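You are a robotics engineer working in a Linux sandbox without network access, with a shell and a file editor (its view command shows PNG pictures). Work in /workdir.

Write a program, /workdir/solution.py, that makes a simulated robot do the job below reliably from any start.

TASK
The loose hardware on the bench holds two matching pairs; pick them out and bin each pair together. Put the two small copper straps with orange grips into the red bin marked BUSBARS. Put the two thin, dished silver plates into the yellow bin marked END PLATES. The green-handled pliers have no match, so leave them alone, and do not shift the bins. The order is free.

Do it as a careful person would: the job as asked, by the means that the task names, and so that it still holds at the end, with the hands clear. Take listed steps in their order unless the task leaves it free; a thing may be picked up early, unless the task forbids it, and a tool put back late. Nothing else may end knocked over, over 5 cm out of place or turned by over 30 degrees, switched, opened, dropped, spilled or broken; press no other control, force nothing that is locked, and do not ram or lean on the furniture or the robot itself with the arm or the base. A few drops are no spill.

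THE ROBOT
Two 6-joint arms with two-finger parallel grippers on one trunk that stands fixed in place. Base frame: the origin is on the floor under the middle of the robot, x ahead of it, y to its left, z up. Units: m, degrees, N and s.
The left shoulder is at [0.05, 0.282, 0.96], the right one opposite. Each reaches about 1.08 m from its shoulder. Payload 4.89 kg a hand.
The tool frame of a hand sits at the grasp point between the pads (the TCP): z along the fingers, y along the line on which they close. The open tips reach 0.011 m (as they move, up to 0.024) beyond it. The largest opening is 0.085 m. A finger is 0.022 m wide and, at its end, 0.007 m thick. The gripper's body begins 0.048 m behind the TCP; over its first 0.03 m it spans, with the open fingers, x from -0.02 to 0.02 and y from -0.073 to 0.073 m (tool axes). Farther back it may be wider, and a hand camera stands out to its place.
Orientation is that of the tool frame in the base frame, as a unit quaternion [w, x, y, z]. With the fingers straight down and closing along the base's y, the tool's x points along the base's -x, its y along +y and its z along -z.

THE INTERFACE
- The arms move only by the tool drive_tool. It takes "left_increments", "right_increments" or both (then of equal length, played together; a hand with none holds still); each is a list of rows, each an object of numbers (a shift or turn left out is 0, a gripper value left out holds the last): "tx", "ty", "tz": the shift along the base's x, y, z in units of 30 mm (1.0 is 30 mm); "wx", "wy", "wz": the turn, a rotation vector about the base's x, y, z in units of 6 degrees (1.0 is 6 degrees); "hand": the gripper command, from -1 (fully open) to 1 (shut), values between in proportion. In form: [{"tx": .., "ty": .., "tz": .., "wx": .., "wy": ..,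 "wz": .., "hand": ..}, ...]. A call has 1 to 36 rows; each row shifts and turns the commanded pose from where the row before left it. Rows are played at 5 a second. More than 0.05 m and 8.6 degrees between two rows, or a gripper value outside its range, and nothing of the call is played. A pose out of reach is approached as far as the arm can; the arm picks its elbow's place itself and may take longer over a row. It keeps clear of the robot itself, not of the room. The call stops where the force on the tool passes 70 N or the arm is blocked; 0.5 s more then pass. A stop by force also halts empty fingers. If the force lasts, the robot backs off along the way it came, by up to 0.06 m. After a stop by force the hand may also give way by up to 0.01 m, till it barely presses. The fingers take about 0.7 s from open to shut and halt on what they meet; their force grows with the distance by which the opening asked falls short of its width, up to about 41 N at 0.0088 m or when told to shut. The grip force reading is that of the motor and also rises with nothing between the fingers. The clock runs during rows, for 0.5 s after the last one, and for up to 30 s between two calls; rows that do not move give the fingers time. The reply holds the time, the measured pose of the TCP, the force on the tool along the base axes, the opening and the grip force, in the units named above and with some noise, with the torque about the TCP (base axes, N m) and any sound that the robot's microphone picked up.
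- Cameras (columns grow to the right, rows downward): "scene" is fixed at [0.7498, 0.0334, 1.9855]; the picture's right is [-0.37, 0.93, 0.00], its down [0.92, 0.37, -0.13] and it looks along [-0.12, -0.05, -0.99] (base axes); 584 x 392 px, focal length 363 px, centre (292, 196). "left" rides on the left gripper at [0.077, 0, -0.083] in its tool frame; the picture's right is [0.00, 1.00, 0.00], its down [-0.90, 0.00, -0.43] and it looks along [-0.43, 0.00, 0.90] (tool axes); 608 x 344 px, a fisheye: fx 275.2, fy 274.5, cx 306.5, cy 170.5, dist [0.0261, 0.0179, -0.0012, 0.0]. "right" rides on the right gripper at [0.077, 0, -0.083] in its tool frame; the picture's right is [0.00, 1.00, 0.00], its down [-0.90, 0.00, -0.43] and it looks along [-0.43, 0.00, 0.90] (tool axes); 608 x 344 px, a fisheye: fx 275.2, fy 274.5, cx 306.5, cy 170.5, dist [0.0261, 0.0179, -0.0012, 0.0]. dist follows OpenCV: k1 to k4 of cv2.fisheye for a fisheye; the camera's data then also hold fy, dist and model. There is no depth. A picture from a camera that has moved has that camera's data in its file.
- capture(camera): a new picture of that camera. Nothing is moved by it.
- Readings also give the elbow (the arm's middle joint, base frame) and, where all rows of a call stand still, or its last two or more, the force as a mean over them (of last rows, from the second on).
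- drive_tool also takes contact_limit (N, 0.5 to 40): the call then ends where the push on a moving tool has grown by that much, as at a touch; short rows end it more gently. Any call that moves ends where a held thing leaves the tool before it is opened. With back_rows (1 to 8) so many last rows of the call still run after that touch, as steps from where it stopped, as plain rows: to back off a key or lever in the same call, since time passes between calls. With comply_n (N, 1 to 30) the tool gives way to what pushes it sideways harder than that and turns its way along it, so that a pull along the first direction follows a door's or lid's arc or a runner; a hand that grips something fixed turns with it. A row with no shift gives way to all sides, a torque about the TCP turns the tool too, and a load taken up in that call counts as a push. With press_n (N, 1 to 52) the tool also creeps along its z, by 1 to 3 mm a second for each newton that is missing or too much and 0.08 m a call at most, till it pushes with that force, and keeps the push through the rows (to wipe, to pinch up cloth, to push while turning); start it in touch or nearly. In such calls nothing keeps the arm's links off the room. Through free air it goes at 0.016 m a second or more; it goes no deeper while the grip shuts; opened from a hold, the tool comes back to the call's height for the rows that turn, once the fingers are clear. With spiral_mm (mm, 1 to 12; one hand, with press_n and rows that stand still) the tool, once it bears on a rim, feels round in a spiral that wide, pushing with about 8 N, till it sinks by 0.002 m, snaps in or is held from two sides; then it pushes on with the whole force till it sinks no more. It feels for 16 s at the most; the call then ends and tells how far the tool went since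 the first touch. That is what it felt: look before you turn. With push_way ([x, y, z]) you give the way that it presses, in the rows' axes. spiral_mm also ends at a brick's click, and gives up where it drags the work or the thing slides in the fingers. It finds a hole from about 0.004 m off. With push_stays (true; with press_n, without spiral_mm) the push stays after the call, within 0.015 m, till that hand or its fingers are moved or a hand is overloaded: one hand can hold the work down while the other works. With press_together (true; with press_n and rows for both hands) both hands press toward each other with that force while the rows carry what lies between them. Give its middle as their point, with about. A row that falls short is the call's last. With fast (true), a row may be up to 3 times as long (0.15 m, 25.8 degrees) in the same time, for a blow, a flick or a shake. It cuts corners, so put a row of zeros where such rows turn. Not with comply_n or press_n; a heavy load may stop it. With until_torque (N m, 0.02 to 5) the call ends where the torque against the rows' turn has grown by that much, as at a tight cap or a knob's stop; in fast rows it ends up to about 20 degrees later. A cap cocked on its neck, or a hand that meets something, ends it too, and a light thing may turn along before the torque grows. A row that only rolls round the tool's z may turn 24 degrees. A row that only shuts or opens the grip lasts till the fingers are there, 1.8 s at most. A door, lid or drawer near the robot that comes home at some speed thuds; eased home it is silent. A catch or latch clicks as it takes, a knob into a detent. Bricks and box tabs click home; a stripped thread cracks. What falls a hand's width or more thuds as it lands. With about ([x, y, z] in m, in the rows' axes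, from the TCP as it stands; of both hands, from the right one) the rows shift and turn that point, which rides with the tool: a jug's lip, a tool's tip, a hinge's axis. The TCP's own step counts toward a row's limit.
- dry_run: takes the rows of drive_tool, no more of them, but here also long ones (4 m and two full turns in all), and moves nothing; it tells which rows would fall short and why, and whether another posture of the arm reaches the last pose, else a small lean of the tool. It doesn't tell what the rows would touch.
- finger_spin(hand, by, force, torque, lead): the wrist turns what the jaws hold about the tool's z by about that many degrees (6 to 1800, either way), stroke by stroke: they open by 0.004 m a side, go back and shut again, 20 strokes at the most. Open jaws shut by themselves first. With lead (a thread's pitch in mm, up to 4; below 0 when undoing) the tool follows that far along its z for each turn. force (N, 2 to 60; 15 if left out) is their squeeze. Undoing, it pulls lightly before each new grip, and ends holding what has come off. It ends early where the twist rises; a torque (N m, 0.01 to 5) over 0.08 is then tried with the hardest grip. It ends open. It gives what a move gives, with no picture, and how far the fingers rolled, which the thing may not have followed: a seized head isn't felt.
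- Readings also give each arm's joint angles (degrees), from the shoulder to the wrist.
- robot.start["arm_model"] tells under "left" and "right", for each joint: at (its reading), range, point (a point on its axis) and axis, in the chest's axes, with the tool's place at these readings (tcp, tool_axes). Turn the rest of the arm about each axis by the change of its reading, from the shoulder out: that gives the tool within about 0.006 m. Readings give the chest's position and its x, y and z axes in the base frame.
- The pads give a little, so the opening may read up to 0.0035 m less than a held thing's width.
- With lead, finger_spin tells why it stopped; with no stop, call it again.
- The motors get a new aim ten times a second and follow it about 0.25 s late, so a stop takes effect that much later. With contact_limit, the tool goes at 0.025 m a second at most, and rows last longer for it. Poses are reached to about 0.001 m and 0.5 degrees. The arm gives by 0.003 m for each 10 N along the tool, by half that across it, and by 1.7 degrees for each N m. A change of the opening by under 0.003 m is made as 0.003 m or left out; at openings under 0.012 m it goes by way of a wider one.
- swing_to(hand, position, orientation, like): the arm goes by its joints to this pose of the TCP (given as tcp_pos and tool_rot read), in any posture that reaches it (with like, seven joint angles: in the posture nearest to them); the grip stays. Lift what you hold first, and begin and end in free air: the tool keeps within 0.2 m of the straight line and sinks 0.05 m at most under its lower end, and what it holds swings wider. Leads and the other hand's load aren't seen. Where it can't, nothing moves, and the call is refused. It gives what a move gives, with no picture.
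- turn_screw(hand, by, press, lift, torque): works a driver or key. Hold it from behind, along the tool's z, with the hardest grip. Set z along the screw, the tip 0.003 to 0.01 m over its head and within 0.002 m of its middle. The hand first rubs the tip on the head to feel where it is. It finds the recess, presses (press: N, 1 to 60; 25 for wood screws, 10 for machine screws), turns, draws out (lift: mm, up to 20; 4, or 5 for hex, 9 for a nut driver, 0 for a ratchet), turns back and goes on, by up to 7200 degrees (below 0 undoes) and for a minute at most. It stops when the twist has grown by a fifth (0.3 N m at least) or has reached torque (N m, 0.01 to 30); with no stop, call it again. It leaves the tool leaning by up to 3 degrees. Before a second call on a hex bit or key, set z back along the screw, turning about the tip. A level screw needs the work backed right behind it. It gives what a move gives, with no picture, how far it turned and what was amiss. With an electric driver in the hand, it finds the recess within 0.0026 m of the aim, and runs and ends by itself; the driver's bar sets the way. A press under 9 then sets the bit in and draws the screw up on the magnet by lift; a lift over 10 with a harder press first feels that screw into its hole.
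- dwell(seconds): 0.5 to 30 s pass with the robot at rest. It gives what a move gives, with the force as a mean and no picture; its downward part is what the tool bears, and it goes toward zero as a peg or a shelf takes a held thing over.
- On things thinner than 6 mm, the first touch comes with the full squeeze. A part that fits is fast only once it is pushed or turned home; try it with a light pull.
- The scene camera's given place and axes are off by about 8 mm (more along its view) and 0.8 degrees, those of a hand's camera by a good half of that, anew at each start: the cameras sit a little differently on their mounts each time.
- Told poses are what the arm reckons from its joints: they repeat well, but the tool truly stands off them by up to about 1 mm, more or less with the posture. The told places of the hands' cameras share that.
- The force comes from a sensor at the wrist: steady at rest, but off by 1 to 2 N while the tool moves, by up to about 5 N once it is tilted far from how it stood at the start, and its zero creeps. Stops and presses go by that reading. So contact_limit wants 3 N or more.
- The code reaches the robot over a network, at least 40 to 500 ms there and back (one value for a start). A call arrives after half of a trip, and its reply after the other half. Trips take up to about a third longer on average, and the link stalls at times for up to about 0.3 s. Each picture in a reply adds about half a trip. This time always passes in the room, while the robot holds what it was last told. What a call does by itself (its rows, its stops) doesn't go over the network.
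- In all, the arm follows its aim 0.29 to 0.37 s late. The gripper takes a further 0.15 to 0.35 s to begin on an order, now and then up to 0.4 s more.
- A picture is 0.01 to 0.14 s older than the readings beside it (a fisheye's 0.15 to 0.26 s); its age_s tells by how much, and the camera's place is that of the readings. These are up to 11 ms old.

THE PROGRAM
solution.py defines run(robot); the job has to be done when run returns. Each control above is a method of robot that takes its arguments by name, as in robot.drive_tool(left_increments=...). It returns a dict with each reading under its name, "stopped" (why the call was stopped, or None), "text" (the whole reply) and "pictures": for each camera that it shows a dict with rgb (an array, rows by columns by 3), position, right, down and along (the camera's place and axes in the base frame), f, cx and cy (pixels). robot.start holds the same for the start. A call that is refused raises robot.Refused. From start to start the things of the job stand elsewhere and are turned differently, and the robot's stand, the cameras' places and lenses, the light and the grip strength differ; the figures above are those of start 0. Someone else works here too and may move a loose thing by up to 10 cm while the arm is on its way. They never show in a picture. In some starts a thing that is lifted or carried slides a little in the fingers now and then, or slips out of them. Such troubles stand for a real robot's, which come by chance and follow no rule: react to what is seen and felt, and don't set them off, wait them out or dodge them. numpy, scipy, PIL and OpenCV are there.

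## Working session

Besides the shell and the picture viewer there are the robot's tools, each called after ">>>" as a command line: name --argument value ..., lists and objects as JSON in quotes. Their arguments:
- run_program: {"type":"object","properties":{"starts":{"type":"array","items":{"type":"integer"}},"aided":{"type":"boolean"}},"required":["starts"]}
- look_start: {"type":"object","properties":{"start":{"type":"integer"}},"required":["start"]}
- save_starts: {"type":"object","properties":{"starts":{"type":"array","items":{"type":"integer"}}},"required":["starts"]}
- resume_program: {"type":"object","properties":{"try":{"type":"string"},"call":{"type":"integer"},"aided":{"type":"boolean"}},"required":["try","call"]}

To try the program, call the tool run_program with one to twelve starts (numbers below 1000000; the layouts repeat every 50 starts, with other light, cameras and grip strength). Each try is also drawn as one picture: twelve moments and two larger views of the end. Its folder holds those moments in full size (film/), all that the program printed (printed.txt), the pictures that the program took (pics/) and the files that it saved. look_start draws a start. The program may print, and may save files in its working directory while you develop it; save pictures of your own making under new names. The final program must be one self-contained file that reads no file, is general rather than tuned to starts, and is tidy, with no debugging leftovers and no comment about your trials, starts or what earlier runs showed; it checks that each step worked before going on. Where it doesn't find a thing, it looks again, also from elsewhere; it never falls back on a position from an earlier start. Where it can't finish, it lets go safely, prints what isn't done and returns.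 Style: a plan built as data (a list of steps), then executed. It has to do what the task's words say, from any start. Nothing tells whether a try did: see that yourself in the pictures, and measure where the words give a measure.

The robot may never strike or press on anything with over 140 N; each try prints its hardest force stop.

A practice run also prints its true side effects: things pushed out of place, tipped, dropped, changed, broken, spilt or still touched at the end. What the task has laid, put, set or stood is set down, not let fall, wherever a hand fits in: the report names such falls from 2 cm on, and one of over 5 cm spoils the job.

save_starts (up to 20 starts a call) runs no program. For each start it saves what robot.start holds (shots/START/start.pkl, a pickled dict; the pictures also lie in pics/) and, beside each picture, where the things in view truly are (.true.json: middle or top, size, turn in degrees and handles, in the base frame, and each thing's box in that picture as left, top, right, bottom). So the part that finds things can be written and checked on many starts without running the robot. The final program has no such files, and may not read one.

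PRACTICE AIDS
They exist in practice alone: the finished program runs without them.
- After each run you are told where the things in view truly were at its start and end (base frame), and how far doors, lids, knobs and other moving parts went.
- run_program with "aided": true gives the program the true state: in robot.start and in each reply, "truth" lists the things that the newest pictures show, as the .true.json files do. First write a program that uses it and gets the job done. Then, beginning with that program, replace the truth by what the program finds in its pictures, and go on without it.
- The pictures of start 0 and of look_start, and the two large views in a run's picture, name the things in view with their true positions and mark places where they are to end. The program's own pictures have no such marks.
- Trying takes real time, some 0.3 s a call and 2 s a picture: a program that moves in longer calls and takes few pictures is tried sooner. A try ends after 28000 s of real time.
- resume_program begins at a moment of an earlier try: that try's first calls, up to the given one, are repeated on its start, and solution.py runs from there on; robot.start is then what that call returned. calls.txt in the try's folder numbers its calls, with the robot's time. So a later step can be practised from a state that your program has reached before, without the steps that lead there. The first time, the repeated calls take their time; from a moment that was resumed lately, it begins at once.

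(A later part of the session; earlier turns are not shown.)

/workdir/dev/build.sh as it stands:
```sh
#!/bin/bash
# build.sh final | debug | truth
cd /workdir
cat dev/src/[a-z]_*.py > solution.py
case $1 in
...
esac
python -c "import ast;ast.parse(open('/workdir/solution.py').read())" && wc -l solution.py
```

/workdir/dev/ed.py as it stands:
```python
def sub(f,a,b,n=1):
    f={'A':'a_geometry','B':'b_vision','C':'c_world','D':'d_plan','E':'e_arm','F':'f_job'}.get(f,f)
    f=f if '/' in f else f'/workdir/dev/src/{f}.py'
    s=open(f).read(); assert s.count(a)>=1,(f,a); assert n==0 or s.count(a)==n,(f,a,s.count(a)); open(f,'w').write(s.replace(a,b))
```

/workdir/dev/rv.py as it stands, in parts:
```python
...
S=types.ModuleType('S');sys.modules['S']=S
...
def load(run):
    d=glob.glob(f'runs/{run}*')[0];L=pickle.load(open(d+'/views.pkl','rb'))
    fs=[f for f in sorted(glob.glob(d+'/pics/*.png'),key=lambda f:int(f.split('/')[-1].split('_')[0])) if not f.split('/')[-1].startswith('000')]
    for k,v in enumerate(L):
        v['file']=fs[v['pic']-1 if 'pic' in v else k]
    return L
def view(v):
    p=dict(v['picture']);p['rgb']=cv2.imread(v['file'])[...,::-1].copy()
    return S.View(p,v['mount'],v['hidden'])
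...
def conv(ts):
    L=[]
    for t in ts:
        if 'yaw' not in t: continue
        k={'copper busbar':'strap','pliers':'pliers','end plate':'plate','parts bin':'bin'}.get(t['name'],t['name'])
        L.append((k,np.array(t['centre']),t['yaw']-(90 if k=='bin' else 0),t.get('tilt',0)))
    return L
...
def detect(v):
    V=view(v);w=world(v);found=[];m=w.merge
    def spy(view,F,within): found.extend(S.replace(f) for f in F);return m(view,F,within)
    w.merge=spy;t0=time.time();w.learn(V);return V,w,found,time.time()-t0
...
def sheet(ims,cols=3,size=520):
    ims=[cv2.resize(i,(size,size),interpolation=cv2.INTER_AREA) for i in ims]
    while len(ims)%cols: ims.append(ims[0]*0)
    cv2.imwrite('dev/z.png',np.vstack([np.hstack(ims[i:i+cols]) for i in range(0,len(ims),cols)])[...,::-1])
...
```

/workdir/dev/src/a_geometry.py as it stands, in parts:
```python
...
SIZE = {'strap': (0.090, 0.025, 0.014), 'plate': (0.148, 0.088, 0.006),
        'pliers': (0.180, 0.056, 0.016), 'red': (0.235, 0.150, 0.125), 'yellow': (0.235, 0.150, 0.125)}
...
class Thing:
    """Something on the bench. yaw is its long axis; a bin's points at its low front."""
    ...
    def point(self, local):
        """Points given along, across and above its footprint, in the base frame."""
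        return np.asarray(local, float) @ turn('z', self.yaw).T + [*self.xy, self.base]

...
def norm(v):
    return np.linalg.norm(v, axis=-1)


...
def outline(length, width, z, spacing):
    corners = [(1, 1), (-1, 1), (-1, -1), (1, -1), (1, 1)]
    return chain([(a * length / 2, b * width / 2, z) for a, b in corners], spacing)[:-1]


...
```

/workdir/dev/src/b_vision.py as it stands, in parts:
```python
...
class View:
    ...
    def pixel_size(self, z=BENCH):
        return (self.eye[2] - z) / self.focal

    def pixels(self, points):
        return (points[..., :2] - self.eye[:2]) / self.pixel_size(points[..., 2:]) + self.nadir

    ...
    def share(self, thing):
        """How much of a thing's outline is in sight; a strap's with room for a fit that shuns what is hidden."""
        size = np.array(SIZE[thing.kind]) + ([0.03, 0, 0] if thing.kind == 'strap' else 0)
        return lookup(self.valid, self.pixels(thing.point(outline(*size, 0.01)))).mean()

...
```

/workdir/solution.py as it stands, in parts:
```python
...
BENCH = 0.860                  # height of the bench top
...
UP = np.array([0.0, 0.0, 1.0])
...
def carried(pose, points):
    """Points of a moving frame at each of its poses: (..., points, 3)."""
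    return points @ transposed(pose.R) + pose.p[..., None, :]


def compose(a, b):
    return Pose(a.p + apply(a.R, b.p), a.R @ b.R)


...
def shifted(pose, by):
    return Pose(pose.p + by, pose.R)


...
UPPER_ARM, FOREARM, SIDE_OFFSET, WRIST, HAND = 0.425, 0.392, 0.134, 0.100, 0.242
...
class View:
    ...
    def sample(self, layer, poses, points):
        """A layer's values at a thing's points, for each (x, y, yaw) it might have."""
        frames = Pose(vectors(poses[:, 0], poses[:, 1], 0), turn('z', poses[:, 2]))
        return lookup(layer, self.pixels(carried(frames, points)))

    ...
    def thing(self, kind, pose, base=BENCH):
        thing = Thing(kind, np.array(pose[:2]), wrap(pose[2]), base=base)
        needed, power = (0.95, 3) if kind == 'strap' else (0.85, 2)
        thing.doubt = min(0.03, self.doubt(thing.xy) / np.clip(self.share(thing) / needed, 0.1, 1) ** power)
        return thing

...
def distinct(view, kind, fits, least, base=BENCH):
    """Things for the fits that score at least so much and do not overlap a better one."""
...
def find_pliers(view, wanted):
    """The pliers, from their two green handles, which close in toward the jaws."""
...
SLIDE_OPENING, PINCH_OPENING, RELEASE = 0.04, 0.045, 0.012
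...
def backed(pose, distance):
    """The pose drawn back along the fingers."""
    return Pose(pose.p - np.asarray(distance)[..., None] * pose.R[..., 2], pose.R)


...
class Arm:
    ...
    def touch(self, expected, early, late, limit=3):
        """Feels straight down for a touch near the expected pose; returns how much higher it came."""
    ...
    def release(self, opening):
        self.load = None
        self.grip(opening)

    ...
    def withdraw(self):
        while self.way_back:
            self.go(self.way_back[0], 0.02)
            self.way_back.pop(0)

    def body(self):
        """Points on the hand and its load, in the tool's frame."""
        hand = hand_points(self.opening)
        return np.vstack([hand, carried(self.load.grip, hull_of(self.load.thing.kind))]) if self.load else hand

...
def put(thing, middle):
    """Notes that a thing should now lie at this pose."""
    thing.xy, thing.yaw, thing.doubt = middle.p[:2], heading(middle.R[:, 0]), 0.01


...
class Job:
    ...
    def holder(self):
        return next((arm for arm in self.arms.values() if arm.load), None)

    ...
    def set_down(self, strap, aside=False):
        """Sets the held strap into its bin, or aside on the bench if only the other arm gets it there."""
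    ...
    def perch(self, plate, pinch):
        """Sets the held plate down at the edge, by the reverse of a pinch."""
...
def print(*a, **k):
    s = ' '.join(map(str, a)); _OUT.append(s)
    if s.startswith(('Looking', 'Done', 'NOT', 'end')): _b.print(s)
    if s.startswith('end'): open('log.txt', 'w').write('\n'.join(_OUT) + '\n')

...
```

View /workdir/dev/z.png

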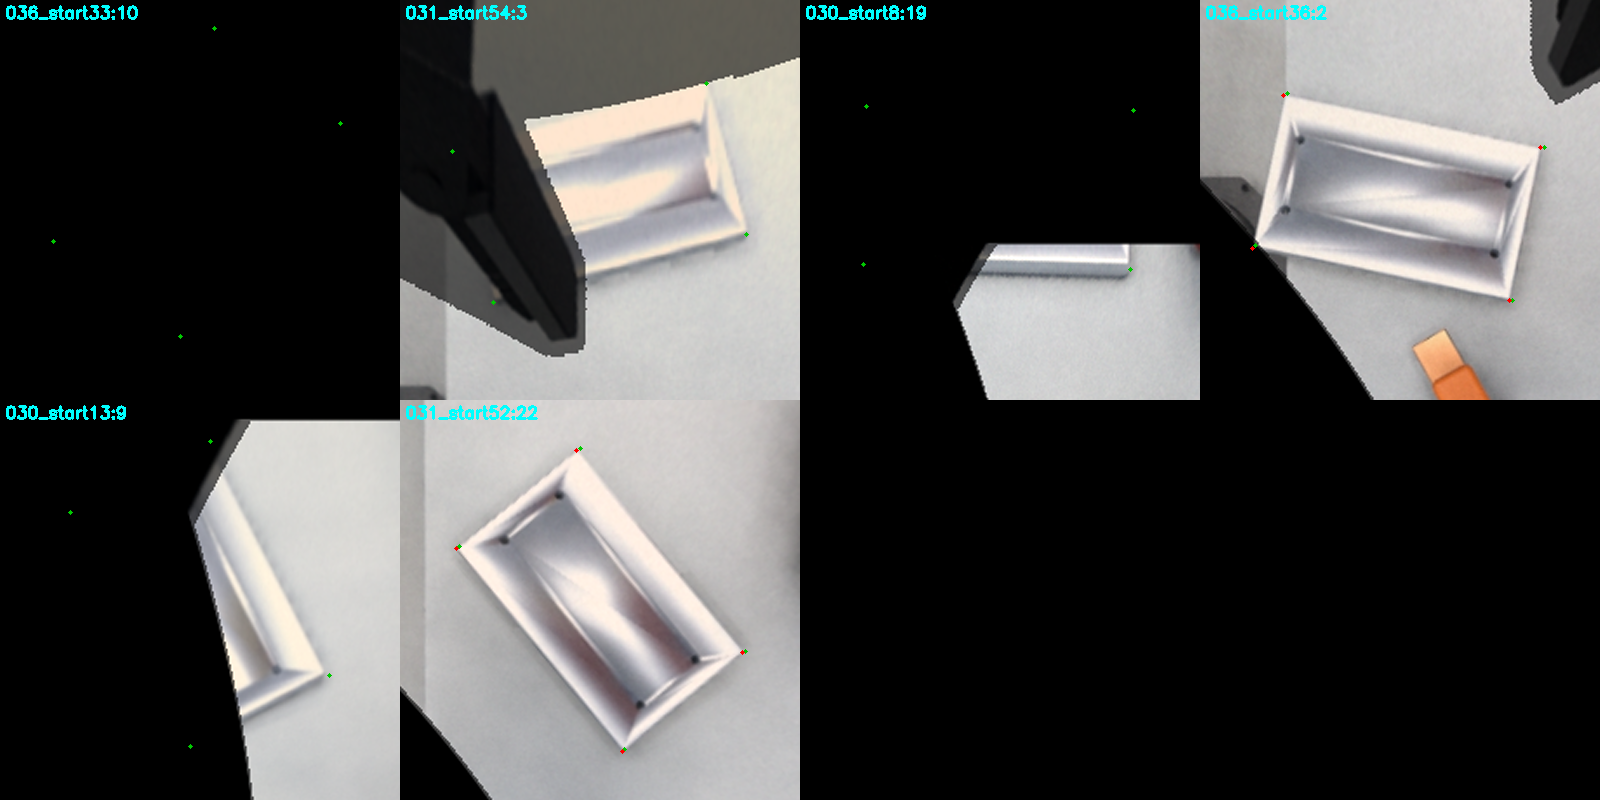

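```bash
cd /workdir; cat > dev/crop2.py <<'EOF'
"""python dev/crop2.py kind run:k ... : crops about the true things"""
import sys; sys.path.insert(0,'dev')
from rv import *
ims=[];kind=sys.argv[1]
for a in sys.argv[2:]:
    n,k=a.split(':');v=load(n+'/')[int(k)] if 0 else load(n+'$'*0)[int(k)]
    V,w,found,dt=detect(v)
    T=[S.Thing(kind,t[1][:2],t[2]) for t in conv(v['truth']) if t[0]==kind]
    t=max(T,key=lambda t:V.share(t)-S.norm(t.xy-V.eye[:2]))
    c=V.pixels(t.point([0,0,0]));r=0.16/V.pixel_size();sc=200/r
    im=np.clip(V.rgb*200*(0.4+0.6*V.valid[...,None]),0,255).astype(np.uint8)
    M=np.array([[sc,0,200-sc*c[0]],[0,sc,200-sc*c[1]]]);im=cv2.warpAffine(im,M,(400,400),flags=cv2.INTER_CUBIC)
    for th,col in [(x,(0,200,0)) for x in T]+[(f,(255,0,0)) for f in found if f.kind==kind]:
        P=V.pixels(th.point(S.outline(*S.SIZE[kind][:2],0.008,1)))
        cv2.polylines(im,[np.rint(np.c_[P,np.ones(4)]@M.T).astype(np.int32)],True,col,1)
    cv2.putText(im,a,(5,18),0,0.55,(0,255,255),2);ims.append(im)
sheet(ims,3,400)
EOF
OMP_NUM_THREADS=1 python dev/crop2.py pliers 036_start33:10 031_start54:3 030_start8:19 036_start36:2 030_start13:9 031_start52:22
```

```text
(no output)
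```

View /workdir/dev/z.png

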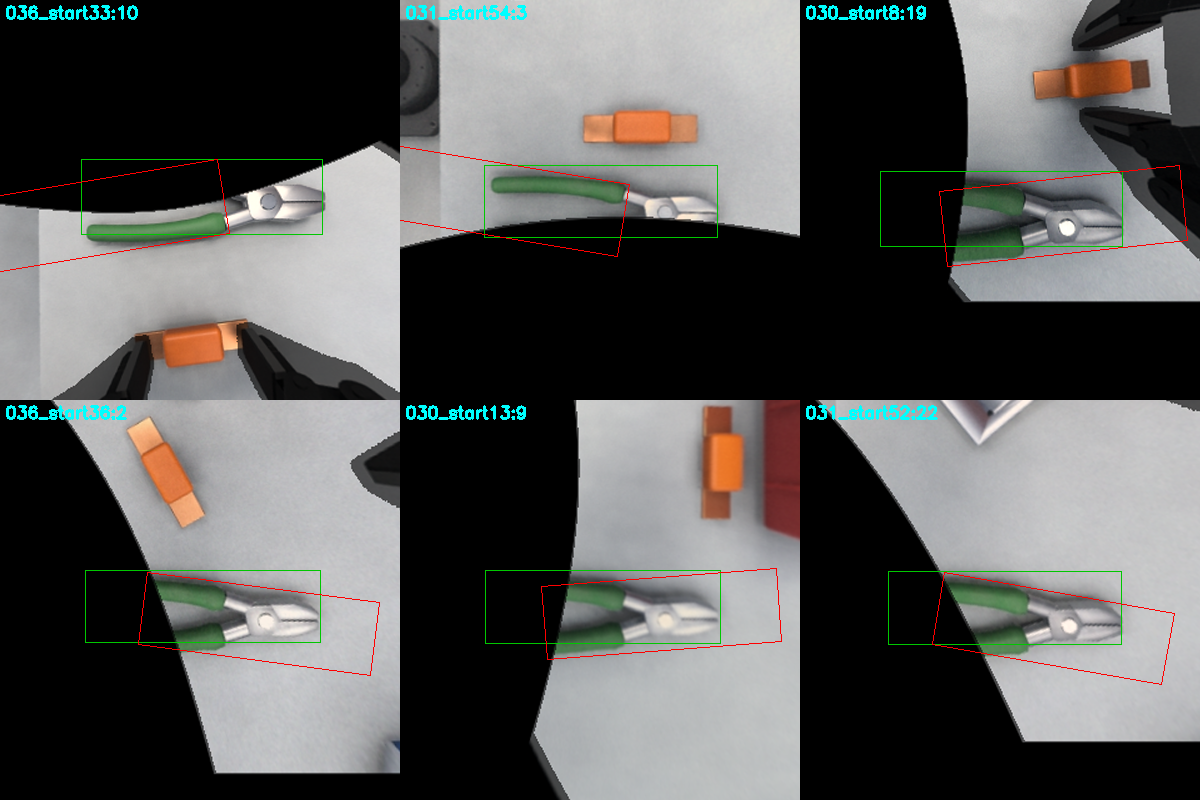

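```bash
cd /workdir; cat > /tmp/e1.py <<'EOF'
from ed import sub
sub('B', """    \"\"\"The pliers, from their two green handles, which close in toward the jaws.\"\"\"""",
 """    \"\"\"The pliers, if both green handles, which close in toward the jaws, are wholly in sight.\"\"\"""")
sub('B', """    return distinct(view, 'pliers', fits, 0.45)[:1]""",
"""    around = outline(0.13, 0.07, z, 0.01) - [0.036, 0, 0]
    whole = [fit for fit in fits if view.sample(view.valid, fit[0][None], around).all()]
    return distinct(view, 'pliers', whole, 0.45)[:1]""")
sub('A', """    \"\"\"Joint angles of the elbow-up posture; NaN where the pose is too far away.\"\"\"""",
 """    \"\"\"Joint angles of the elbow-up posture: stretched out where the pose is too far, NaN where it is too near.\"\"\"""")
sub('A', """        elbow = np.arccos((out ** 2 + up ** 2 - UPPER_ARM ** 2 - FOREARM ** 2) / (2 * UPPER_ARM * FOREARM))
""", """        stretch = (out ** 2 + up ** 2 - UPPER_ARM ** 2 - FOREARM ** 2) / (2 * UPPER_ARM * FOREARM)
        elbow = np.arccos(np.minimum(stretch, 1))
""")
sub('F', """        arm = self.holder()
        if arm and arm.load.thing.kind == 'strap':
            self.set_down(arm.load.thing, aside=True)
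        elif arm:
            self.perch(arm.load.thing, arm.load.source)
""", """        arm = self.holder()
        if not arm:
            return
        self.setbacks[arm] += 1
        if self.setbacks[arm] > 2:
            self.lower_away(arm)
        elif arm.load.thing.kind == 'strap':
            self.set_down(arm.load.thing, aside=True)
        else:
            self.perch(arm.load.thing, arm.load.source)
        self.setbacks[arm] = 0

    def lower_away(self, arm):
        \"\"\"The last way to let go: feels straight down and opens the fingers where the thing comes to rest.\"\"\"
        start, load = arm.pose, arm.load
        height = carried(start, arm.body())[:, 2].min() - BENCH
        arm.way_back = [start]
        arm.touch(shifted(start, -height * UP), height, 0.012)
        put(load.thing, compose(arm.pose, load.grip))
        arm.release(load.width + RELEASE)
        arm.way_back = [backed(arm.pose, 0.04), backed(start, 0.04)]
        arm.withdraw()
""")
EOF
PYTHONPATH=dev python /tmp/e1.py; dev/build.sh final; awk 'length>120{print FNR": "length}' solution.py; python dev/unused.py
cat > dev/t10.py <<'EOF'
import sys; sys.path.insert(0,'dev')
from rv import *
from S import *
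def job(d):
  L=load(d.split('/')[1]);o=[]
  for k,v in enumerate(L):
    T=[t for t in conv(v['truth']) if t[0]=='pliers']
    if not T and k>0: continue
    if k and norm(np.array(v['picture']['position'][:2])-T[0][1][:2])>0.45: continue
    V=view(v);F=find_pliers(V,lambda xy:0.45<xy[0]<0.95)
    if k==0: o.append(('scene',d,len(F)))
    elif F: o.append(('hand',round(1000*norm(F[0].xy-T[0][1][:2]-[0,0.007])),round(F[0].doubt*1000,1),d[5:],k))
  return o
from multiprocessing import Pool
with Pool(2) as P: R=sum(P.map(job,[d for d in sorted(glob.glob('runs/'+sys.argv[1])) if glob.glob(d+'/views.pkl')]),[])
print([r for r in R if r[0]=='scene' and r[2]!=1]);H=[r[1:] for r in R if r[0]=='hand'];print(len(H),np.percentile([h[0] for h in H],[50,90,99]),sorted(H)[::-1][:8])
EOF
OMP_NUM_THREADS=1 python dev/t10.py '03[016]*'
```

```text
1968 solution.py
unused ['run']
attrs []
undefined set()
[('scene', 'runs/031_start53', 0), ('scene', 'runs/036_start31', 0)]
61 [3.  5.  6.4] [(7, np.float64(5.1), '031_start57', 10), (6, np.float64(6.5), '031_start56', 7), (6, np.float64(4.9), '031_start57', 12), (6, np.float64(4.5), '031_start53', 41), (5, np.float64(4.7), '036_start33', 13), (5, np.float64(4.7), '036_start32', 37), (5, np.float64(4.7), '030_start15', 1), (5, np.float64(4.5), '031_start52', 1)]
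```

```bash
cd /workdir; ls; ls dev dev/src; wc -l solution.py; cat dev/build.sh; ls runs | tail -5
```

```text
dev
pics
runs
shots
solution.py
start0
dev:
base.py
build.sh
crop.py
crop2.py
debug.py
ed.py
ev.pkl
ev.py
kin.py
lib.py
m0.png
m1.png
m2.png
m3.png
mont.py
out
peek.py
pt.py
res.pkl
res_old.pkl
rv.py
seam.py
sel.py
sheet.py
src
src_v1
st.py
t1.py
t10.py
t11.py
t12.py
t2.py
t3.py
t3o.py
t4.py
t5.py
t6.py
t7.out
t7.py
t8.py
t9.py
unused.py
vt.py
z.png
z2.png

dev/src:
a_geometry.py
b_vision.py
c_world.py
d_plan.py
e_arm.py
f_job.py
1968 solution.py
#!/bin/bash
# build.sh final | debug | truth
cd /workdir
cat dev/src/[a-z]_*.py > solution.py
case $1 in
 debug) echo "USE_TRUTH = False; INJECT = '$2'" >> solution.py; cat dev/debug.py >> solution.py;;
 truth) echo "USE_TRUTH = True; INJECT = None" >> solution.py; cat dev/debug.py >> solution.py;;
esac
python -c "import ast;ast.parse(open('/workdir/solution.py').read())" && wc -l solution.py
036_start35
036_start36
036_start37
036_start38
036_start39
```

```bash
cd /workdir; sed -n 1,520p solution.py
```

```text
"""Sorts two copper straps into the red bin and two end plates into the yellow bin.

Straps are pinched from above. A plate is wider than the jaws, so it is slid until one end
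overhangs the bench, pinched by its faces, stood in the bin and lowered onto its floor.
Units are metres, degrees and newtons, in the robot's base frame.
"""
import itertools
from collections import Counter, namedtuple
from dataclasses import astuple, dataclass, replace

import cv2
import numpy as np
from scipy.ndimage import binary_fill_holes
from scipy.spatial import ConvexHull
from scipy.spatial.transform import Rotation

# ---------------------------------------------------------------- the bench and its things

BENCH = 0.860                  # height of the bench top
LANE = 0.26                    # depth of the clear strip along the front edge
SIZE = {'strap': (0.090, 0.025, 0.014), 'plate': (0.148, 0.088, 0.006),
        'pliers': (0.180, 0.056, 0.016), 'red': (0.235, 0.150, 0.125), 'yellow': (0.235, 0.150, 0.125)}
GRIP_LENGTH, TAB_HEIGHT = 0.044, 0.003          # the strap's orange grip and its copper ends
BIN_FLOOR, BIN_LIP, BIN_RIM = 0.004, 0.063, 0.125
BIN_FRONT, BIN_BACK, BIN_LEDGE, BIN_SIDE = 0.105, 0.111, 0.097, 0.068   # inner faces, from its middle
BIN_FOR = {'strap': 'red', 'plate': 'yellow'}
PAIR = 2


@dataclass(eq=False)
class Thing:
    """Something on the bench. yaw is its long axis; a bin's points at its low front."""
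    kind: str
    xy: np.ndarray
    yaw: float
    doubt: float = 0.0         # expected error of xy
    base: float = BENCH        # height of what it lies on

    def point(self, local):
        """Points given along, across and above its footprint, in the base frame."""
        return np.asarray(local, float) @ turn('z', self.yaw).T + [*self.xy, self.base]

    def local(self, points):
        return (np.asarray(points, float) - [*self.xy, self.base]) @ turn('z', self.yaw)

    def beyond(self, points):
        """How far the points lie outside its footprint; negative within it."""
        return (np.abs(self.local(points)[..., :2]) - np.array(SIZE[self.kind][:2]) / 2).max(-1)


class Setback(Exception):
    """A step did not work; the bench has to be looked at and the plan made anew."""


class Slip(Setback):
    """A thing has left the fingers, and its place is unknown."""

    def __init__(self, thing):
        super().__init__(f'the {thing.kind} slipped out of the fingers')
        self.thing = thing


# ---------------------------------------------------------------- geometry

UP = np.array([0.0, 0.0, 1.0])
DOWN = np.diag([-1.0, 1.0, -1.0])      # fingers down, camera on the robot's side
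Pose = namedtuple('Pose', 'p R')       # either field may hold a whole batch


def dot(a, b):
    return np.sum(a * b, axis=-1)


def norm(v):
    return np.linalg.norm(v, axis=-1)


def wrap(angle, period=360):
    return (angle + period / 2) % period - period / 2


def turn(axis, degrees):
    """Rotation matrices about 'x', 'y' or 'z'."""
    angle = np.radians(degrees)
    i = 'xyz'.index(axis)
    j, k = (i + 1) % 3, (i + 2) % 3
    R = np.zeros(np.shape(angle) + (3, 3))
    R[..., i, i] = 1
    R[..., j, j] = R[..., k, k] = np.cos(angle)
    R[..., k, j] = np.sin(angle)
    R[..., j, k] = -np.sin(angle)
    return R


def apply(R, v):
    return (R @ np.asarray(v, float)[..., None])[..., 0]


def transposed(R):
    return np.swapaxes(R, -1, -2)


def carried(pose, points):
    """Points of a moving frame at each of its poses: (..., points, 3)."""
    return points @ transposed(pose.R) + pose.p[..., None, :]


def compose(a, b):
    return Pose(a.p + apply(a.R, b.p), a.R @ b.R)


def inverted(a):
    return Pose(-apply(transposed(a.R), a.p), transposed(a.R))


def shifted(pose, by):
    return Pose(pose.p + by, pose.R)


def one(poses, index):
    return Pose(poses.p[index], poses.R[index])


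def vectors(*parts):
    return np.stack(np.broadcast_arrays(*parts), axis=-1).astype(float)


def grid(*axes):
    """All combinations of the given values, one in each row."""
    return np.stack(np.meshgrid(*axes, indexing='ij'), axis=-1).reshape(-1, len(axes)).astype(float)


def chain(corners, spacing):
    """Points along a broken line."""
    corners = np.asarray(corners, float)
    legs = [np.linspace(a, b, int(np.ceil(norm(b - a) / spacing)), endpoint=False)
            for a, b in zip(corners, corners[1:])]
    return np.vstack(legs + [corners[-1:]])


def spaced(corners, legs, count):
    """So many evenly spaced points on each of a batch of broken lines, whose legs count this long."""
    gone = np.linspace(0, 1, count) * legs.sum(-1, keepdims=True)
    begun = (legs.cumsum(-1) - legs)[..., None, :]
    done = np.clip((gone[..., None] - begun) / (legs[..., None, :] + 1e-9), 0, 1)
    return corners[..., :1, :] + done @ np.diff(corners, axis=-2)


def outline(length, width, z, spacing):
    corners = [(1, 1), (-1, 1), (-1, -1), (1, -1), (1, 1)]
    return chain([(a * length / 2, b * width / 2, z) for a, b in corners], spacing)[:-1]


def climb(score, start, steps, rounds):
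    """Best point near start, by a search whose steps halve whenever no neighbour is better."""
    best, steps = np.asarray(start, float), np.asarray(steps, float)
    around = grid(*[(0, -1, 1)] * len(best))
    while rounds:
        tried = best + around * steps
        values = score(tried)
        winner = np.argmax(values)
        best = tried[winner]
        if winner == 0:
            steps, rounds = steps / 2, rounds - 1
    return best, values[winner]


# ---------------------------------------------------------------- the arms and hands

SIGN = {'right': 1, 'left': -1}
UPPER_ARM, FOREARM, SIDE_OFFSET, WRIST, HAND = 0.425, 0.392, 0.134, 0.100, 0.242
JOINT_LOW = np.array([-60, -60, 16, -60, 25, -171])     # the part of the ranges that is used
JOINT_HIGH = np.array([120, 105, 155, 270, 150, 171])
OPEN = 0.0853
CAMERA = np.array([0.077, 0.0, -0.083])


def shoulder(side):
    return np.array([0.06, -0.42 * SIGN[side], 0.96])


def arm_plane(angle):
    return vectors(np.cos(angle), np.sin(angle), 0), vectors(-np.sin(angle), np.cos(angle), 0)


def joints_for(side, pose):
    """Joint angles of the elbow-up posture: stretched out where the pose is too far, NaN where it is too near."""
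    s, x, z = SIGN[side], pose.R[..., 0], pose.R[..., 2]
    w = pose.p - HAND * z - shoulder(side)
    with np.errstate(invalid='ignore', divide='ignore'):
        swing = np.arctan2(w[..., 1], w[..., 0]) - np.arcsin(s * SIDE_OFFSET / norm(w[..., :2]))
        u, n = arm_plane(swing)
        k = np.cross(z, n)
        k /= norm(k)[..., None]
        out, up = dot(w - WRIST * k, u), (w - WRIST * k)[..., 2]
        stretch = (out ** 2 + up ** 2 - UPPER_ARM ** 2 - FOREARM ** 2) / (2 * UPPER_ARM * FOREARM)
        elbow = np.arccos(np.minimum(stretch, 1))
        bend = np.arccos(s * dot(z, n))
    lift = np.arctan2(out, up) - np.arctan2(FOREARM * np.sin(elbow), UPPER_ARM + FOREARM * np.cos(elbow))
    nod = lift + elbow + np.arctan2(k[..., 2], dot(k, u))
    roll = s * np.arctan2(dot(np.cross(x, k), z), -dot(k, x))
    return np.degrees(vectors(s * swing, lift, elbow, nod, bend, roll))


def pose_for(side, joints):
    """The tool's pose at these joint angles, and points along the forearm and wrist."""
    s = SIGN[side]
    swing, lift, elbow, nod, bend, roll = np.moveaxis(np.radians(joints), -1, 0)[..., None]
    u, n = arm_plane(s * swing[..., 0])
    upper, fore, k = (np.sin(a) * u + np.cos(a) * UP
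                      for a in (lift, lift + elbow, np.pi / 2 + lift + elbow - nod))
    middle = shoulder(side) + UPPER_ARM * upper
    end = middle + FOREARM * fore
    v = end + s * SIDE_OFFSET * n
    w = v + WRIST * k
    z = s * np.cos(bend) * n + np.sin(bend) * np.cross(n, k)
    x = -np.cos(roll) * k - np.sin(s * roll) * np.cross(z, k)
    links = np.stack([middle, (middle + end) / 2, end, v, w, w + 0.06 * z], axis=-2)
    return Pose(w + HAND * z, np.stack([x, np.cross(z, x), z], axis=-1)), links


def slack(side, pose):
    """Degrees left to the nearest joint limit; negative where the pose is out of reach."""
    joints = joints_for(side, pose)
    return np.nan_to_num(np.minimum(joints - JOINT_LOW, JOINT_HIGH - joints).min(-1), nan=-99)


def tip_reach(opening):
    """How far the fingertips stand out beyond the TCP."""
    return np.sqrt(0.0572 ** 2 - (opening / 2 - 0.0068) ** 2) - 0.0331


def finger_points(opening):
    """Points along the edges of the finger on the tool's +y side."""
    y, z = opening / 2, tip_reach(opening)
    profile = np.array([(0.011, y, z - 0.037), (0.011, y, z), (0.011, y + 0.008, z),
                        (0.011, y + 0.014, z - 0.02), (0.016, y + 0.032, z - 0.045),
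                        (0.02, 0.064 + 0.06 * opening, -0.063 - 0.33 * opening), (0.02, 0.041, -0.1)])
    edge = chain(profile, 0.014)
    return np.vstack([edge, edge * [-1, 1, 1]])


def hand_points(opening):
    """Points on the hull of the hand: fingers, camera, connector box and wrist."""
    finger = finger_points(opening)
    camera = chain([(0.04, 0.014, -0.11), (0.062, 0.014, -0.096), (0.088, 0.014, -0.084),
                    (0.098, 0.014, -0.104)], 0.014)
    box = [(-0.03, 0.018, -0.084), (-0.055, 0.018, -0.084), (-0.055, 0.018, -0.119)]
    half = np.vstack([finger, camera, box])
    ring = apply(turn('z', np.arange(0, 360, 45)), [0.041, 0, 0])
    return np.vstack([half, half * [1, -1, 1], ring - 0.103 * UP, ring - 0.14 * UP])


# ---------------------------------------------------------------- seeing

HUES = {'red': (-14, 10), 'strap': (11, 33), 'yellow': (35, 60), 'pliers': (95, 160)}
FINEST = 0.001                 # close pictures are coarsened to this much bench a pixel


def project(picture, rays):
    """Pixels of rays that are given in the camera's own axes (right, down, along)."""
    radius = np.maximum(norm(rays[..., :2]), 1e-9)
    angle = np.arctan2(radius, rays[..., 2])
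    if picture.get('model') == 'fisheye':
        reach = angle * np.polyval([*picture['dist'][::-1], 1], angle ** 2)
    else:
        reach = np.tan(np.minimum(angle, 1.4))
    focal = [picture['f'], picture.get('fy', picture['f'])]
    return rays[..., :2] * (reach / radius)[..., None] * focal + [picture['cx'], picture['cy']]


def camera_pose(picture, mount=np.zeros(4)):
    """The camera's pose; mount corrects the told one by a shift along its axes and a roll."""
    R = np.column_stack([picture['right'], picture['down'], picture['along']])
    return Pose(np.array(picture['position']) + R @ mount[:3], R @ turn('z', mount[3]))


def gradient(image, sigma):
    smooth = cv2.GaussianBlur(image, (0, 0), sigma)
    return np.dstack([cv2.Sobel(smooth, cv2.CV_32F, 1, 0), cv2.Sobel(smooth, cv2.CV_32F, 0, 1)]) / 8


def ramp(value, low, high):
    return np.clip((value - low) / (high - low), 0, 1)


def lookup(image, pixels):
    """Values of the nearest pixels; beyond the image, those of its border."""
    columns = np.clip(np.rint(pixels[..., 0]), 0, image.shape[1] - 1).astype(np.intp)
    rows = np.clip(np.rint(pixels[..., 1]), 0, image.shape[0] - 1).astype(np.intp)
    return image[rows, columns]


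def fit_mount(picture, tool):
    """Mount error of a hand's camera from the outline of the open pads, and how well that fits."""
    y, z = OPEN / 2, 0.010
    edge = chain([(0.011, y + 0.0075, z - 0.006), (0.011, y + 0.0075, z), (0.011, y, z),
                  (-0.011, y, z), (-0.011, y, z - 0.025)], 0.0015)
    to_camera = compose(inverted(camera_pose(picture)), tool)
    pads = np.stack([carried(to_camera, edge * [1, s, 1]) for s in (1, -1)])
    along = np.diff(project(picture, pads), axis=1)
    outward = along[..., ::-1] / norm(along)[..., None] * [[[1, -1]], [[-1, 1]]]
    outward, points = outward.reshape(-1, 2), (pads[:, 1:] + pads[:, :-1]).reshape(-1, 3) / 2
    zoom = 4
    bright = cv2.resize(picture['rgb'].max(2).astype(np.float32), None, fx=zoom, fy=zoom)
    slope = gradient(bright / np.percentile(bright, 80), zoom) * zoom

    def score(mounts):
        rays = (points - mounts[:, None, :3]) @ turn('z', mounts[:, 3])
        rise = dot(lookup(slope, (project(picture, rays) + 0.5) * zoom - 0.5), -outward)
        return np.tanh(rise / 0.12).mean(-1)

    across = np.arange(-0.011, 0.0111, 0.001)
    tried = grid(across, across, np.arange(-0.015, 0.0151, 0.0025), [0])
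    return climb(score, tried[np.argmax(score(tried))], [0.0005, 0.0005, 0.001, 0.4], 4)


class View:
    """A picture, white-balanced and resampled as if its camera looked straight down."""

    def __init__(self, picture, mount=None, hidden=()):
        """hidden lists convex bodies, each as points, that stand before the camera."""
        camera = camera_pose(picture) if mount is None else camera_pose(picture, mount)
        self.eye, self.calibrated, self.upright = camera.p, mount is not None, -camera.R[2, 2] > 0.5
        self.focal = min(picture['f'], max(self.eye[2] - BENCH, 0.05) / FINEST)
        half = int(self.focal * (1.5 if picture.get('model') == 'fisheye' else 1.0))
        self.nadir = half - self.focal * camera.R[:2, 2] / max(-camera.R[2, 2], 0.8)
        steps = (np.arange(2 * half)[:, None] - self.nadir) / self.focal
        rays = vectors(steps[None, :, 0], steps[:, None, 1], -1) @ camera.R
        source = project(picture, rays).astype(np.float32)
        usable = np.zeros(picture['rgb'].shape[:2], np.uint8)
        usable[2:-2, 2:-2] = 1
        for body in hidden:
            pixels = project(picture, (body - camera.p) @ camera.R)
            hull = cv2.convexHull(np.rint(pixels).astype(np.int32))
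            cv2.fillConvexPoly(usable, hull, 0)
            cv2.polylines(usable, [hull], True, 0, 9)
        self.valid = (cv2.remap(usable, source, None, cv2.INTER_NEAREST) > 0) & (rays[..., 2] > 0.45 * norm(rays))
        self.valid[[0, -1]] = self.valid[:, [0, -1]] = False
        rgb = cv2.remap(picture['rgb'].astype(np.float32), source, None, cv2.INTER_LINEAR)
        self.rgb = rgb / self.white(picture['rgb'][usable > 0].astype(np.float32))
        hue, self.saturation, value = cv2.split(cv2.cvtColor(cv2.GaussianBlur(self.rgb, (0, 0), 0.7),
                                                             cv2.COLOR_RGB2HSV))
        self.chroma, hue = self.saturation * value, wrap(hue)
        self.hue_of = {kind: (hue > low) & (hue < high) & self.valid for kind, (low, high) in HUES.items()}
        self.inner = cv2.erode(self.valid.astype(np.uint8), np.ones((5, 5))) > 0
        self.slope = gradient(self.rgb.mean(2), 1.0) * self.inner[..., None]

    @staticmethod
    def white(colours):
        """Colour of the bench: the brighter of the picture's greys."""
        value = colours.max(1)
        grey = colours.min(1) > 0.62 * value
        return np.median(colours[grey & (value >= np.percentile(value[grey], 60))], axis=0)

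    def pixel_size(self, z=BENCH):
        return (self.eye[2] - z) / self.focal

    def pixels(self, points):
        return (points[..., :2] - self.eye[:2]) / self.pixel_size(points[..., 2:]) + self.nadir

    def places(self, pixels, z):
        return (np.asarray(pixels) - self.nadir) * self.pixel_size(z) + self.eye[:2]

    def sample(self, layer, poses, points):
        """A layer's values at a thing's points, for each (x, y, yaw) it might have."""
        frames = Pose(vectors(poses[:, 0], poses[:, 1], 0), turn('z', poses[:, 2]))
        return lookup(layer, self.pixels(carried(frames, points)))

    def share(self, thing):
        """How much of a thing's outline is in sight; a strap's with room for a fit that shuns what is hidden."""
        size = np.array(SIZE[thing.kind]) + ([0.03, 0, 0] if thing.kind == 'strap' else 0)
        return lookup(self.valid, self.pixels(thing.point(outline(*size, 0.01)))).mean()

    def doubt(self, xy):
        height, aside = self.eye[2] - BENCH, norm(xy - self.eye[:2])
        return 0.001 + 0.006 * (height + aside ** 2 / height) + (0 if self.calibrated else 0.01)

    def thing(self, kind, pose, base=BENCH):
        thing = Thing(kind, np.array(pose[:2]), wrap(pose[2]), base=base)
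        needed, power = (0.95, 3) if kind == 'strap' else (0.85, 2)
        thing.doubt = min(0.03, self.doubt(thing.xy) / np.clip(self.share(thing) / needed, 0.1, 1) ** power)
        return thing

    def seeds(self, layer, z, blur, least):
        """Places at height z where the blurred layer peaks, the strongest first."""
        sigma = blur / self.pixel_size(z)
        shrink = max(1, int(sigma / 2))
        smooth = cv2.GaussianBlur(cv2.blur(layer, (shrink, shrink))[::shrink, ::shrink], (0, 0), sigma / shrink)
        rows, columns = np.nonzero((smooth >= cv2.dilate(smooth, np.ones((5, 5)))) & (smooth > least))
        order = np.argsort(-smooth[rows, columns])
        return self.places(vectors(columns, rows)[order] * shrink, z)


def best_fit(score, seed, reach, step, period=180, turn_step=10):
    """The (x, y, yaw) near a seed at which a model scores best, and that score."""
    shifts = np.arange(-reach, reach + step / 2, step)
    tried = grid(seed[0] + shifts, seed[1] + shifts, np.arange(0, period, turn_step))
    starts = tried[np.argsort(-score(tried))[:3]]
    return max((climb(score, start, [step / 2, step / 2, turn_step / 2], 4) for start in starts),
               key=lambda fit: fit[1])


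def distinct(view, kind, fits, least, base=BENCH):
    """Things for the fits that score at least so much and do not overlap a better one."""
    things = []
    for pose, value in sorted(fits, key=lambda fit: -fit[1]):
        if value > least and all(np.any(np.abs(thing.local([*pose[:2], 0])[:2]) > 0.75 * np.array(SIZE[kind][:2]))
                                 for thing in things):
            things.append(view.thing(kind, pose, base))
    return things


def find_straps(view, wanted, base=BENCH):
    """Straps at the places that wanted(xy) accepts: a vivid grip between two duller ends."""
    length, width, height = SIZE['strap']
    orange = (view.hue_of['strap'] * ramp(view.chroma, 0.1, 0.8)).astype(np.float32)
    orange = cv2.GaussianBlur(orange, (0, 0), max(0.7, 0.0012 / view.pixel_size()))
    grip = grid(np.linspace(-0.02, 0.02, 9), np.linspace(-0.011, 0.011, 5), [base + 0.7 * height])
    ends = grid([-0.043, -0.037, -0.031, 0.031, 0.037, 0.043], [-0.01, 0, 0.01], [base + TAB_HEIGHT])
    ring = outline(length + 0.012, width + 0.012, base + height / 2, 0.006)

    def score(poses):
        parts = [view.sample(orange, poses, points).mean(-1) for points in (grip, ends, ring)]
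        return parts[0] + 0.3 * parts[1] - 1.3 * parts[2]

    fits = [best_fit(score, seed, 0.016, 0.004)
            for seed in view.seeds(orange, base + height / 2, 0.008, 0.25) if wanted(seed)]
    return distinct(view, 'strap', fits, 0.45, base)


def find_plates(view, wanted, edge, known=()):
    """Plates on the bench: a colourless rectangle, streaked inside and with smooth bench around."""
    length, width, height = SIZE['plate']
    z = BENCH + 0.7 * height
    coloured = (view.saturation > 0.38) | view.hue_of['pliers'] & (view.saturation > 0.15)
    coloured = cv2.dilate(coloured.astype(np.uint8), np.ones((7, 7))) > 0
    slope = np.where(coloured[..., None], 0, view.slope)
    rough = cv2.GaussianBlur(ramp(norm(slope), 0.012, 0.035), (0, 0), max(0.7, 0.001 / view.pixel_size()))
    unlike_bench = np.maximum(rough, ramp(view.rgb.mean(2), 0.6, 0.4) * ~coloured)
    on_top = view.inner & (np.arange(len(rough)) > view.pixels(np.array([edge + 0.008, 0, BENCH]))[0])
    inner = grid(np.linspace(-0.066, 0.066, 10), np.linspace(-0.036, 0.036, 7), [z])
    ring = np.vstack([outline(length + 2 * gap, width + 2 * gap, z, 0.012)
                      for gap in (0.002 + 2.5 * view.pixel_size(), 0.008 + 2.5 * view.pixel_size())])
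    along, across = np.linspace(-0.46, 0.46, 12) * length, np.linspace(-0.44, 0.44, 12) * width
    sides = np.vstack([grid([-length / 2, length / 2], across, [z]),
                       grid([-width / 2, width / 2], along, [z])[:, [1, 0, 2]]])
    inward = np.repeat([0, 180, 90, 270], len(along))

    def average(values, poses, points, where):
        seen = view.sample(where, poses, points)
        return np.sum(values * seen, -1) / np.maximum(seen.sum(-1), 2 / 3 * len(points))

    def streaks(poses):
        return (average(view.sample(rough, poses, inner), poses, inner, on_top)
                - average(view.sample(unlike_bench, poses, ring), poses, ring, on_top))

    def rims(poses, darker):
        """Steps in brightness along the outline; those to a darker inside count by the given share."""
        normal = np.radians(poses[:, 2:] + inward)
        rise = dot(view.sample(slope, poses, sides), vectors(np.cos(normal), np.sin(normal)))
        return average(np.tanh(np.maximum(rise, -darker * rise) / 0.05), poses, sides, view.inner)

    def score(poses):
        return streaks(poses) / 2 + rims(poses, 0.3)

    def refined(start, bonus):
        near = start + grid(*[np.linspace(-0.012, 0.012, 13)] * 2, np.linspace(-6, 6, 7))
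        pose, _ = climb(score, near[np.argmax(score(near))], [0.001, 0.001, 1], 3)
        hidden = 1 - view.share(Thing('plate', pose[:2], pose[2]))
        return pose, (streaks(pose[None]) + rims(pose[None], 1))[0] + bonus - hidden / 2

    fits = [refined(best_fit(streaks, seed, 0.03, 0.006)[0], 0)
            for seed in view.seeds(rough * on_top, z, 0.025, 0.22) if wanted(seed)]
    fits += [refined([*plate.xy, plate.yaw], 0.2) for plate in known if view.share(plate) > 0.4]
    return distinct(view, 'plate', fits, 0.9 if view.calibrated else 1.0)


def has_colour(view, kind, points):
    """Whether a strap's orange or a plate's bare metal covers the floor of its bin at these points."""
    if kind == 'strap':
        layer = view.hue_of['strap'] & (view.chroma > 0.2)
    else:
        layer = view.valid & (view.saturation < 0.35) & (view.rgb.max(2) > 0.25)
    return lookup(layer, view.pixels(points))


def lies_in_bin(view, thing):
    """Whether the thing's colour is at the place in its bin where it was put."""
    length, width, height = SIZE[thing.kind]
    points = grid(np.linspace(-0.34, 0.34, 8) * length, np.linspace(-0.34, 0.34, 6) * width, [height / 2])
    return has_colour(view, thing.kind, thing.point(points)).mean() > 0.35


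def find_fallen(view, kind, bin_, known):
    """A thing that lies in its bin in any way, from its colour where the known ones are not."""
    spacing = 0.004
    floor = bin_.point(grid(np.arange(-0.1, 0.101, spacing), np.arange(-0.06, 0.061, spacing), [0.012]))
    spare = np.all([has_colour(view, kind, floor)] + [thing.beyond(floor) > 0.008 for thing in known], 0)
    if spare.sum() * spacing ** 2 < 0.25 * SIZE[kind][0] * SIZE[kind][1]:
        return []
    return [Thing(kind, floor[spare].mean(0)[:2], bin_.yaw, 0.02, BENCH + BIN_FLOOR)]


def find_pliers(view, wanted):
    """The pliers, if both green handles, which close in toward the jaws, are wholly in sight."""
    green = (view.hue_of['pliers'] * ramp(view.saturation, 0.12, 0.28)).astype(np.float32)
    green = cv2.GaussianBlur(green, (0, 0), 0.002 / view.pixel_size())
    z = BENCH + 0.008
    handle = chain([(-0.082, 0.018, z), (-0.04, 0.02, z), (0.01, 0.011, z)], 0.006)
    handles = np.vstack([handle, handle * [1, -1, 1]])
    gaps = np.vstack([chain([(-0.085, 0, z), (-0.03, 0, z)], 0.006), outline(0.2, 0.074, z, 0.015)])

    def score(poses):
        return view.sample(green, poses, handles).mean(-1) - view.sample(green, poses, gaps).mean(-1)

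    fits = [best_fit(score, seed, 0.048, 0.006, 360) for seed in view.seeds(green, z, 0.025, 0.12) if wanted(seed)]
    around = outline(0.13, 0.07, z, 0.01) - [0.036, 0, 0]
    whole = [fit for fit in fits if view.sample(view.valid, fit[0][None], around).all()]
    return distinct(view, 'pliers', whole, 0.45)[:1]
```

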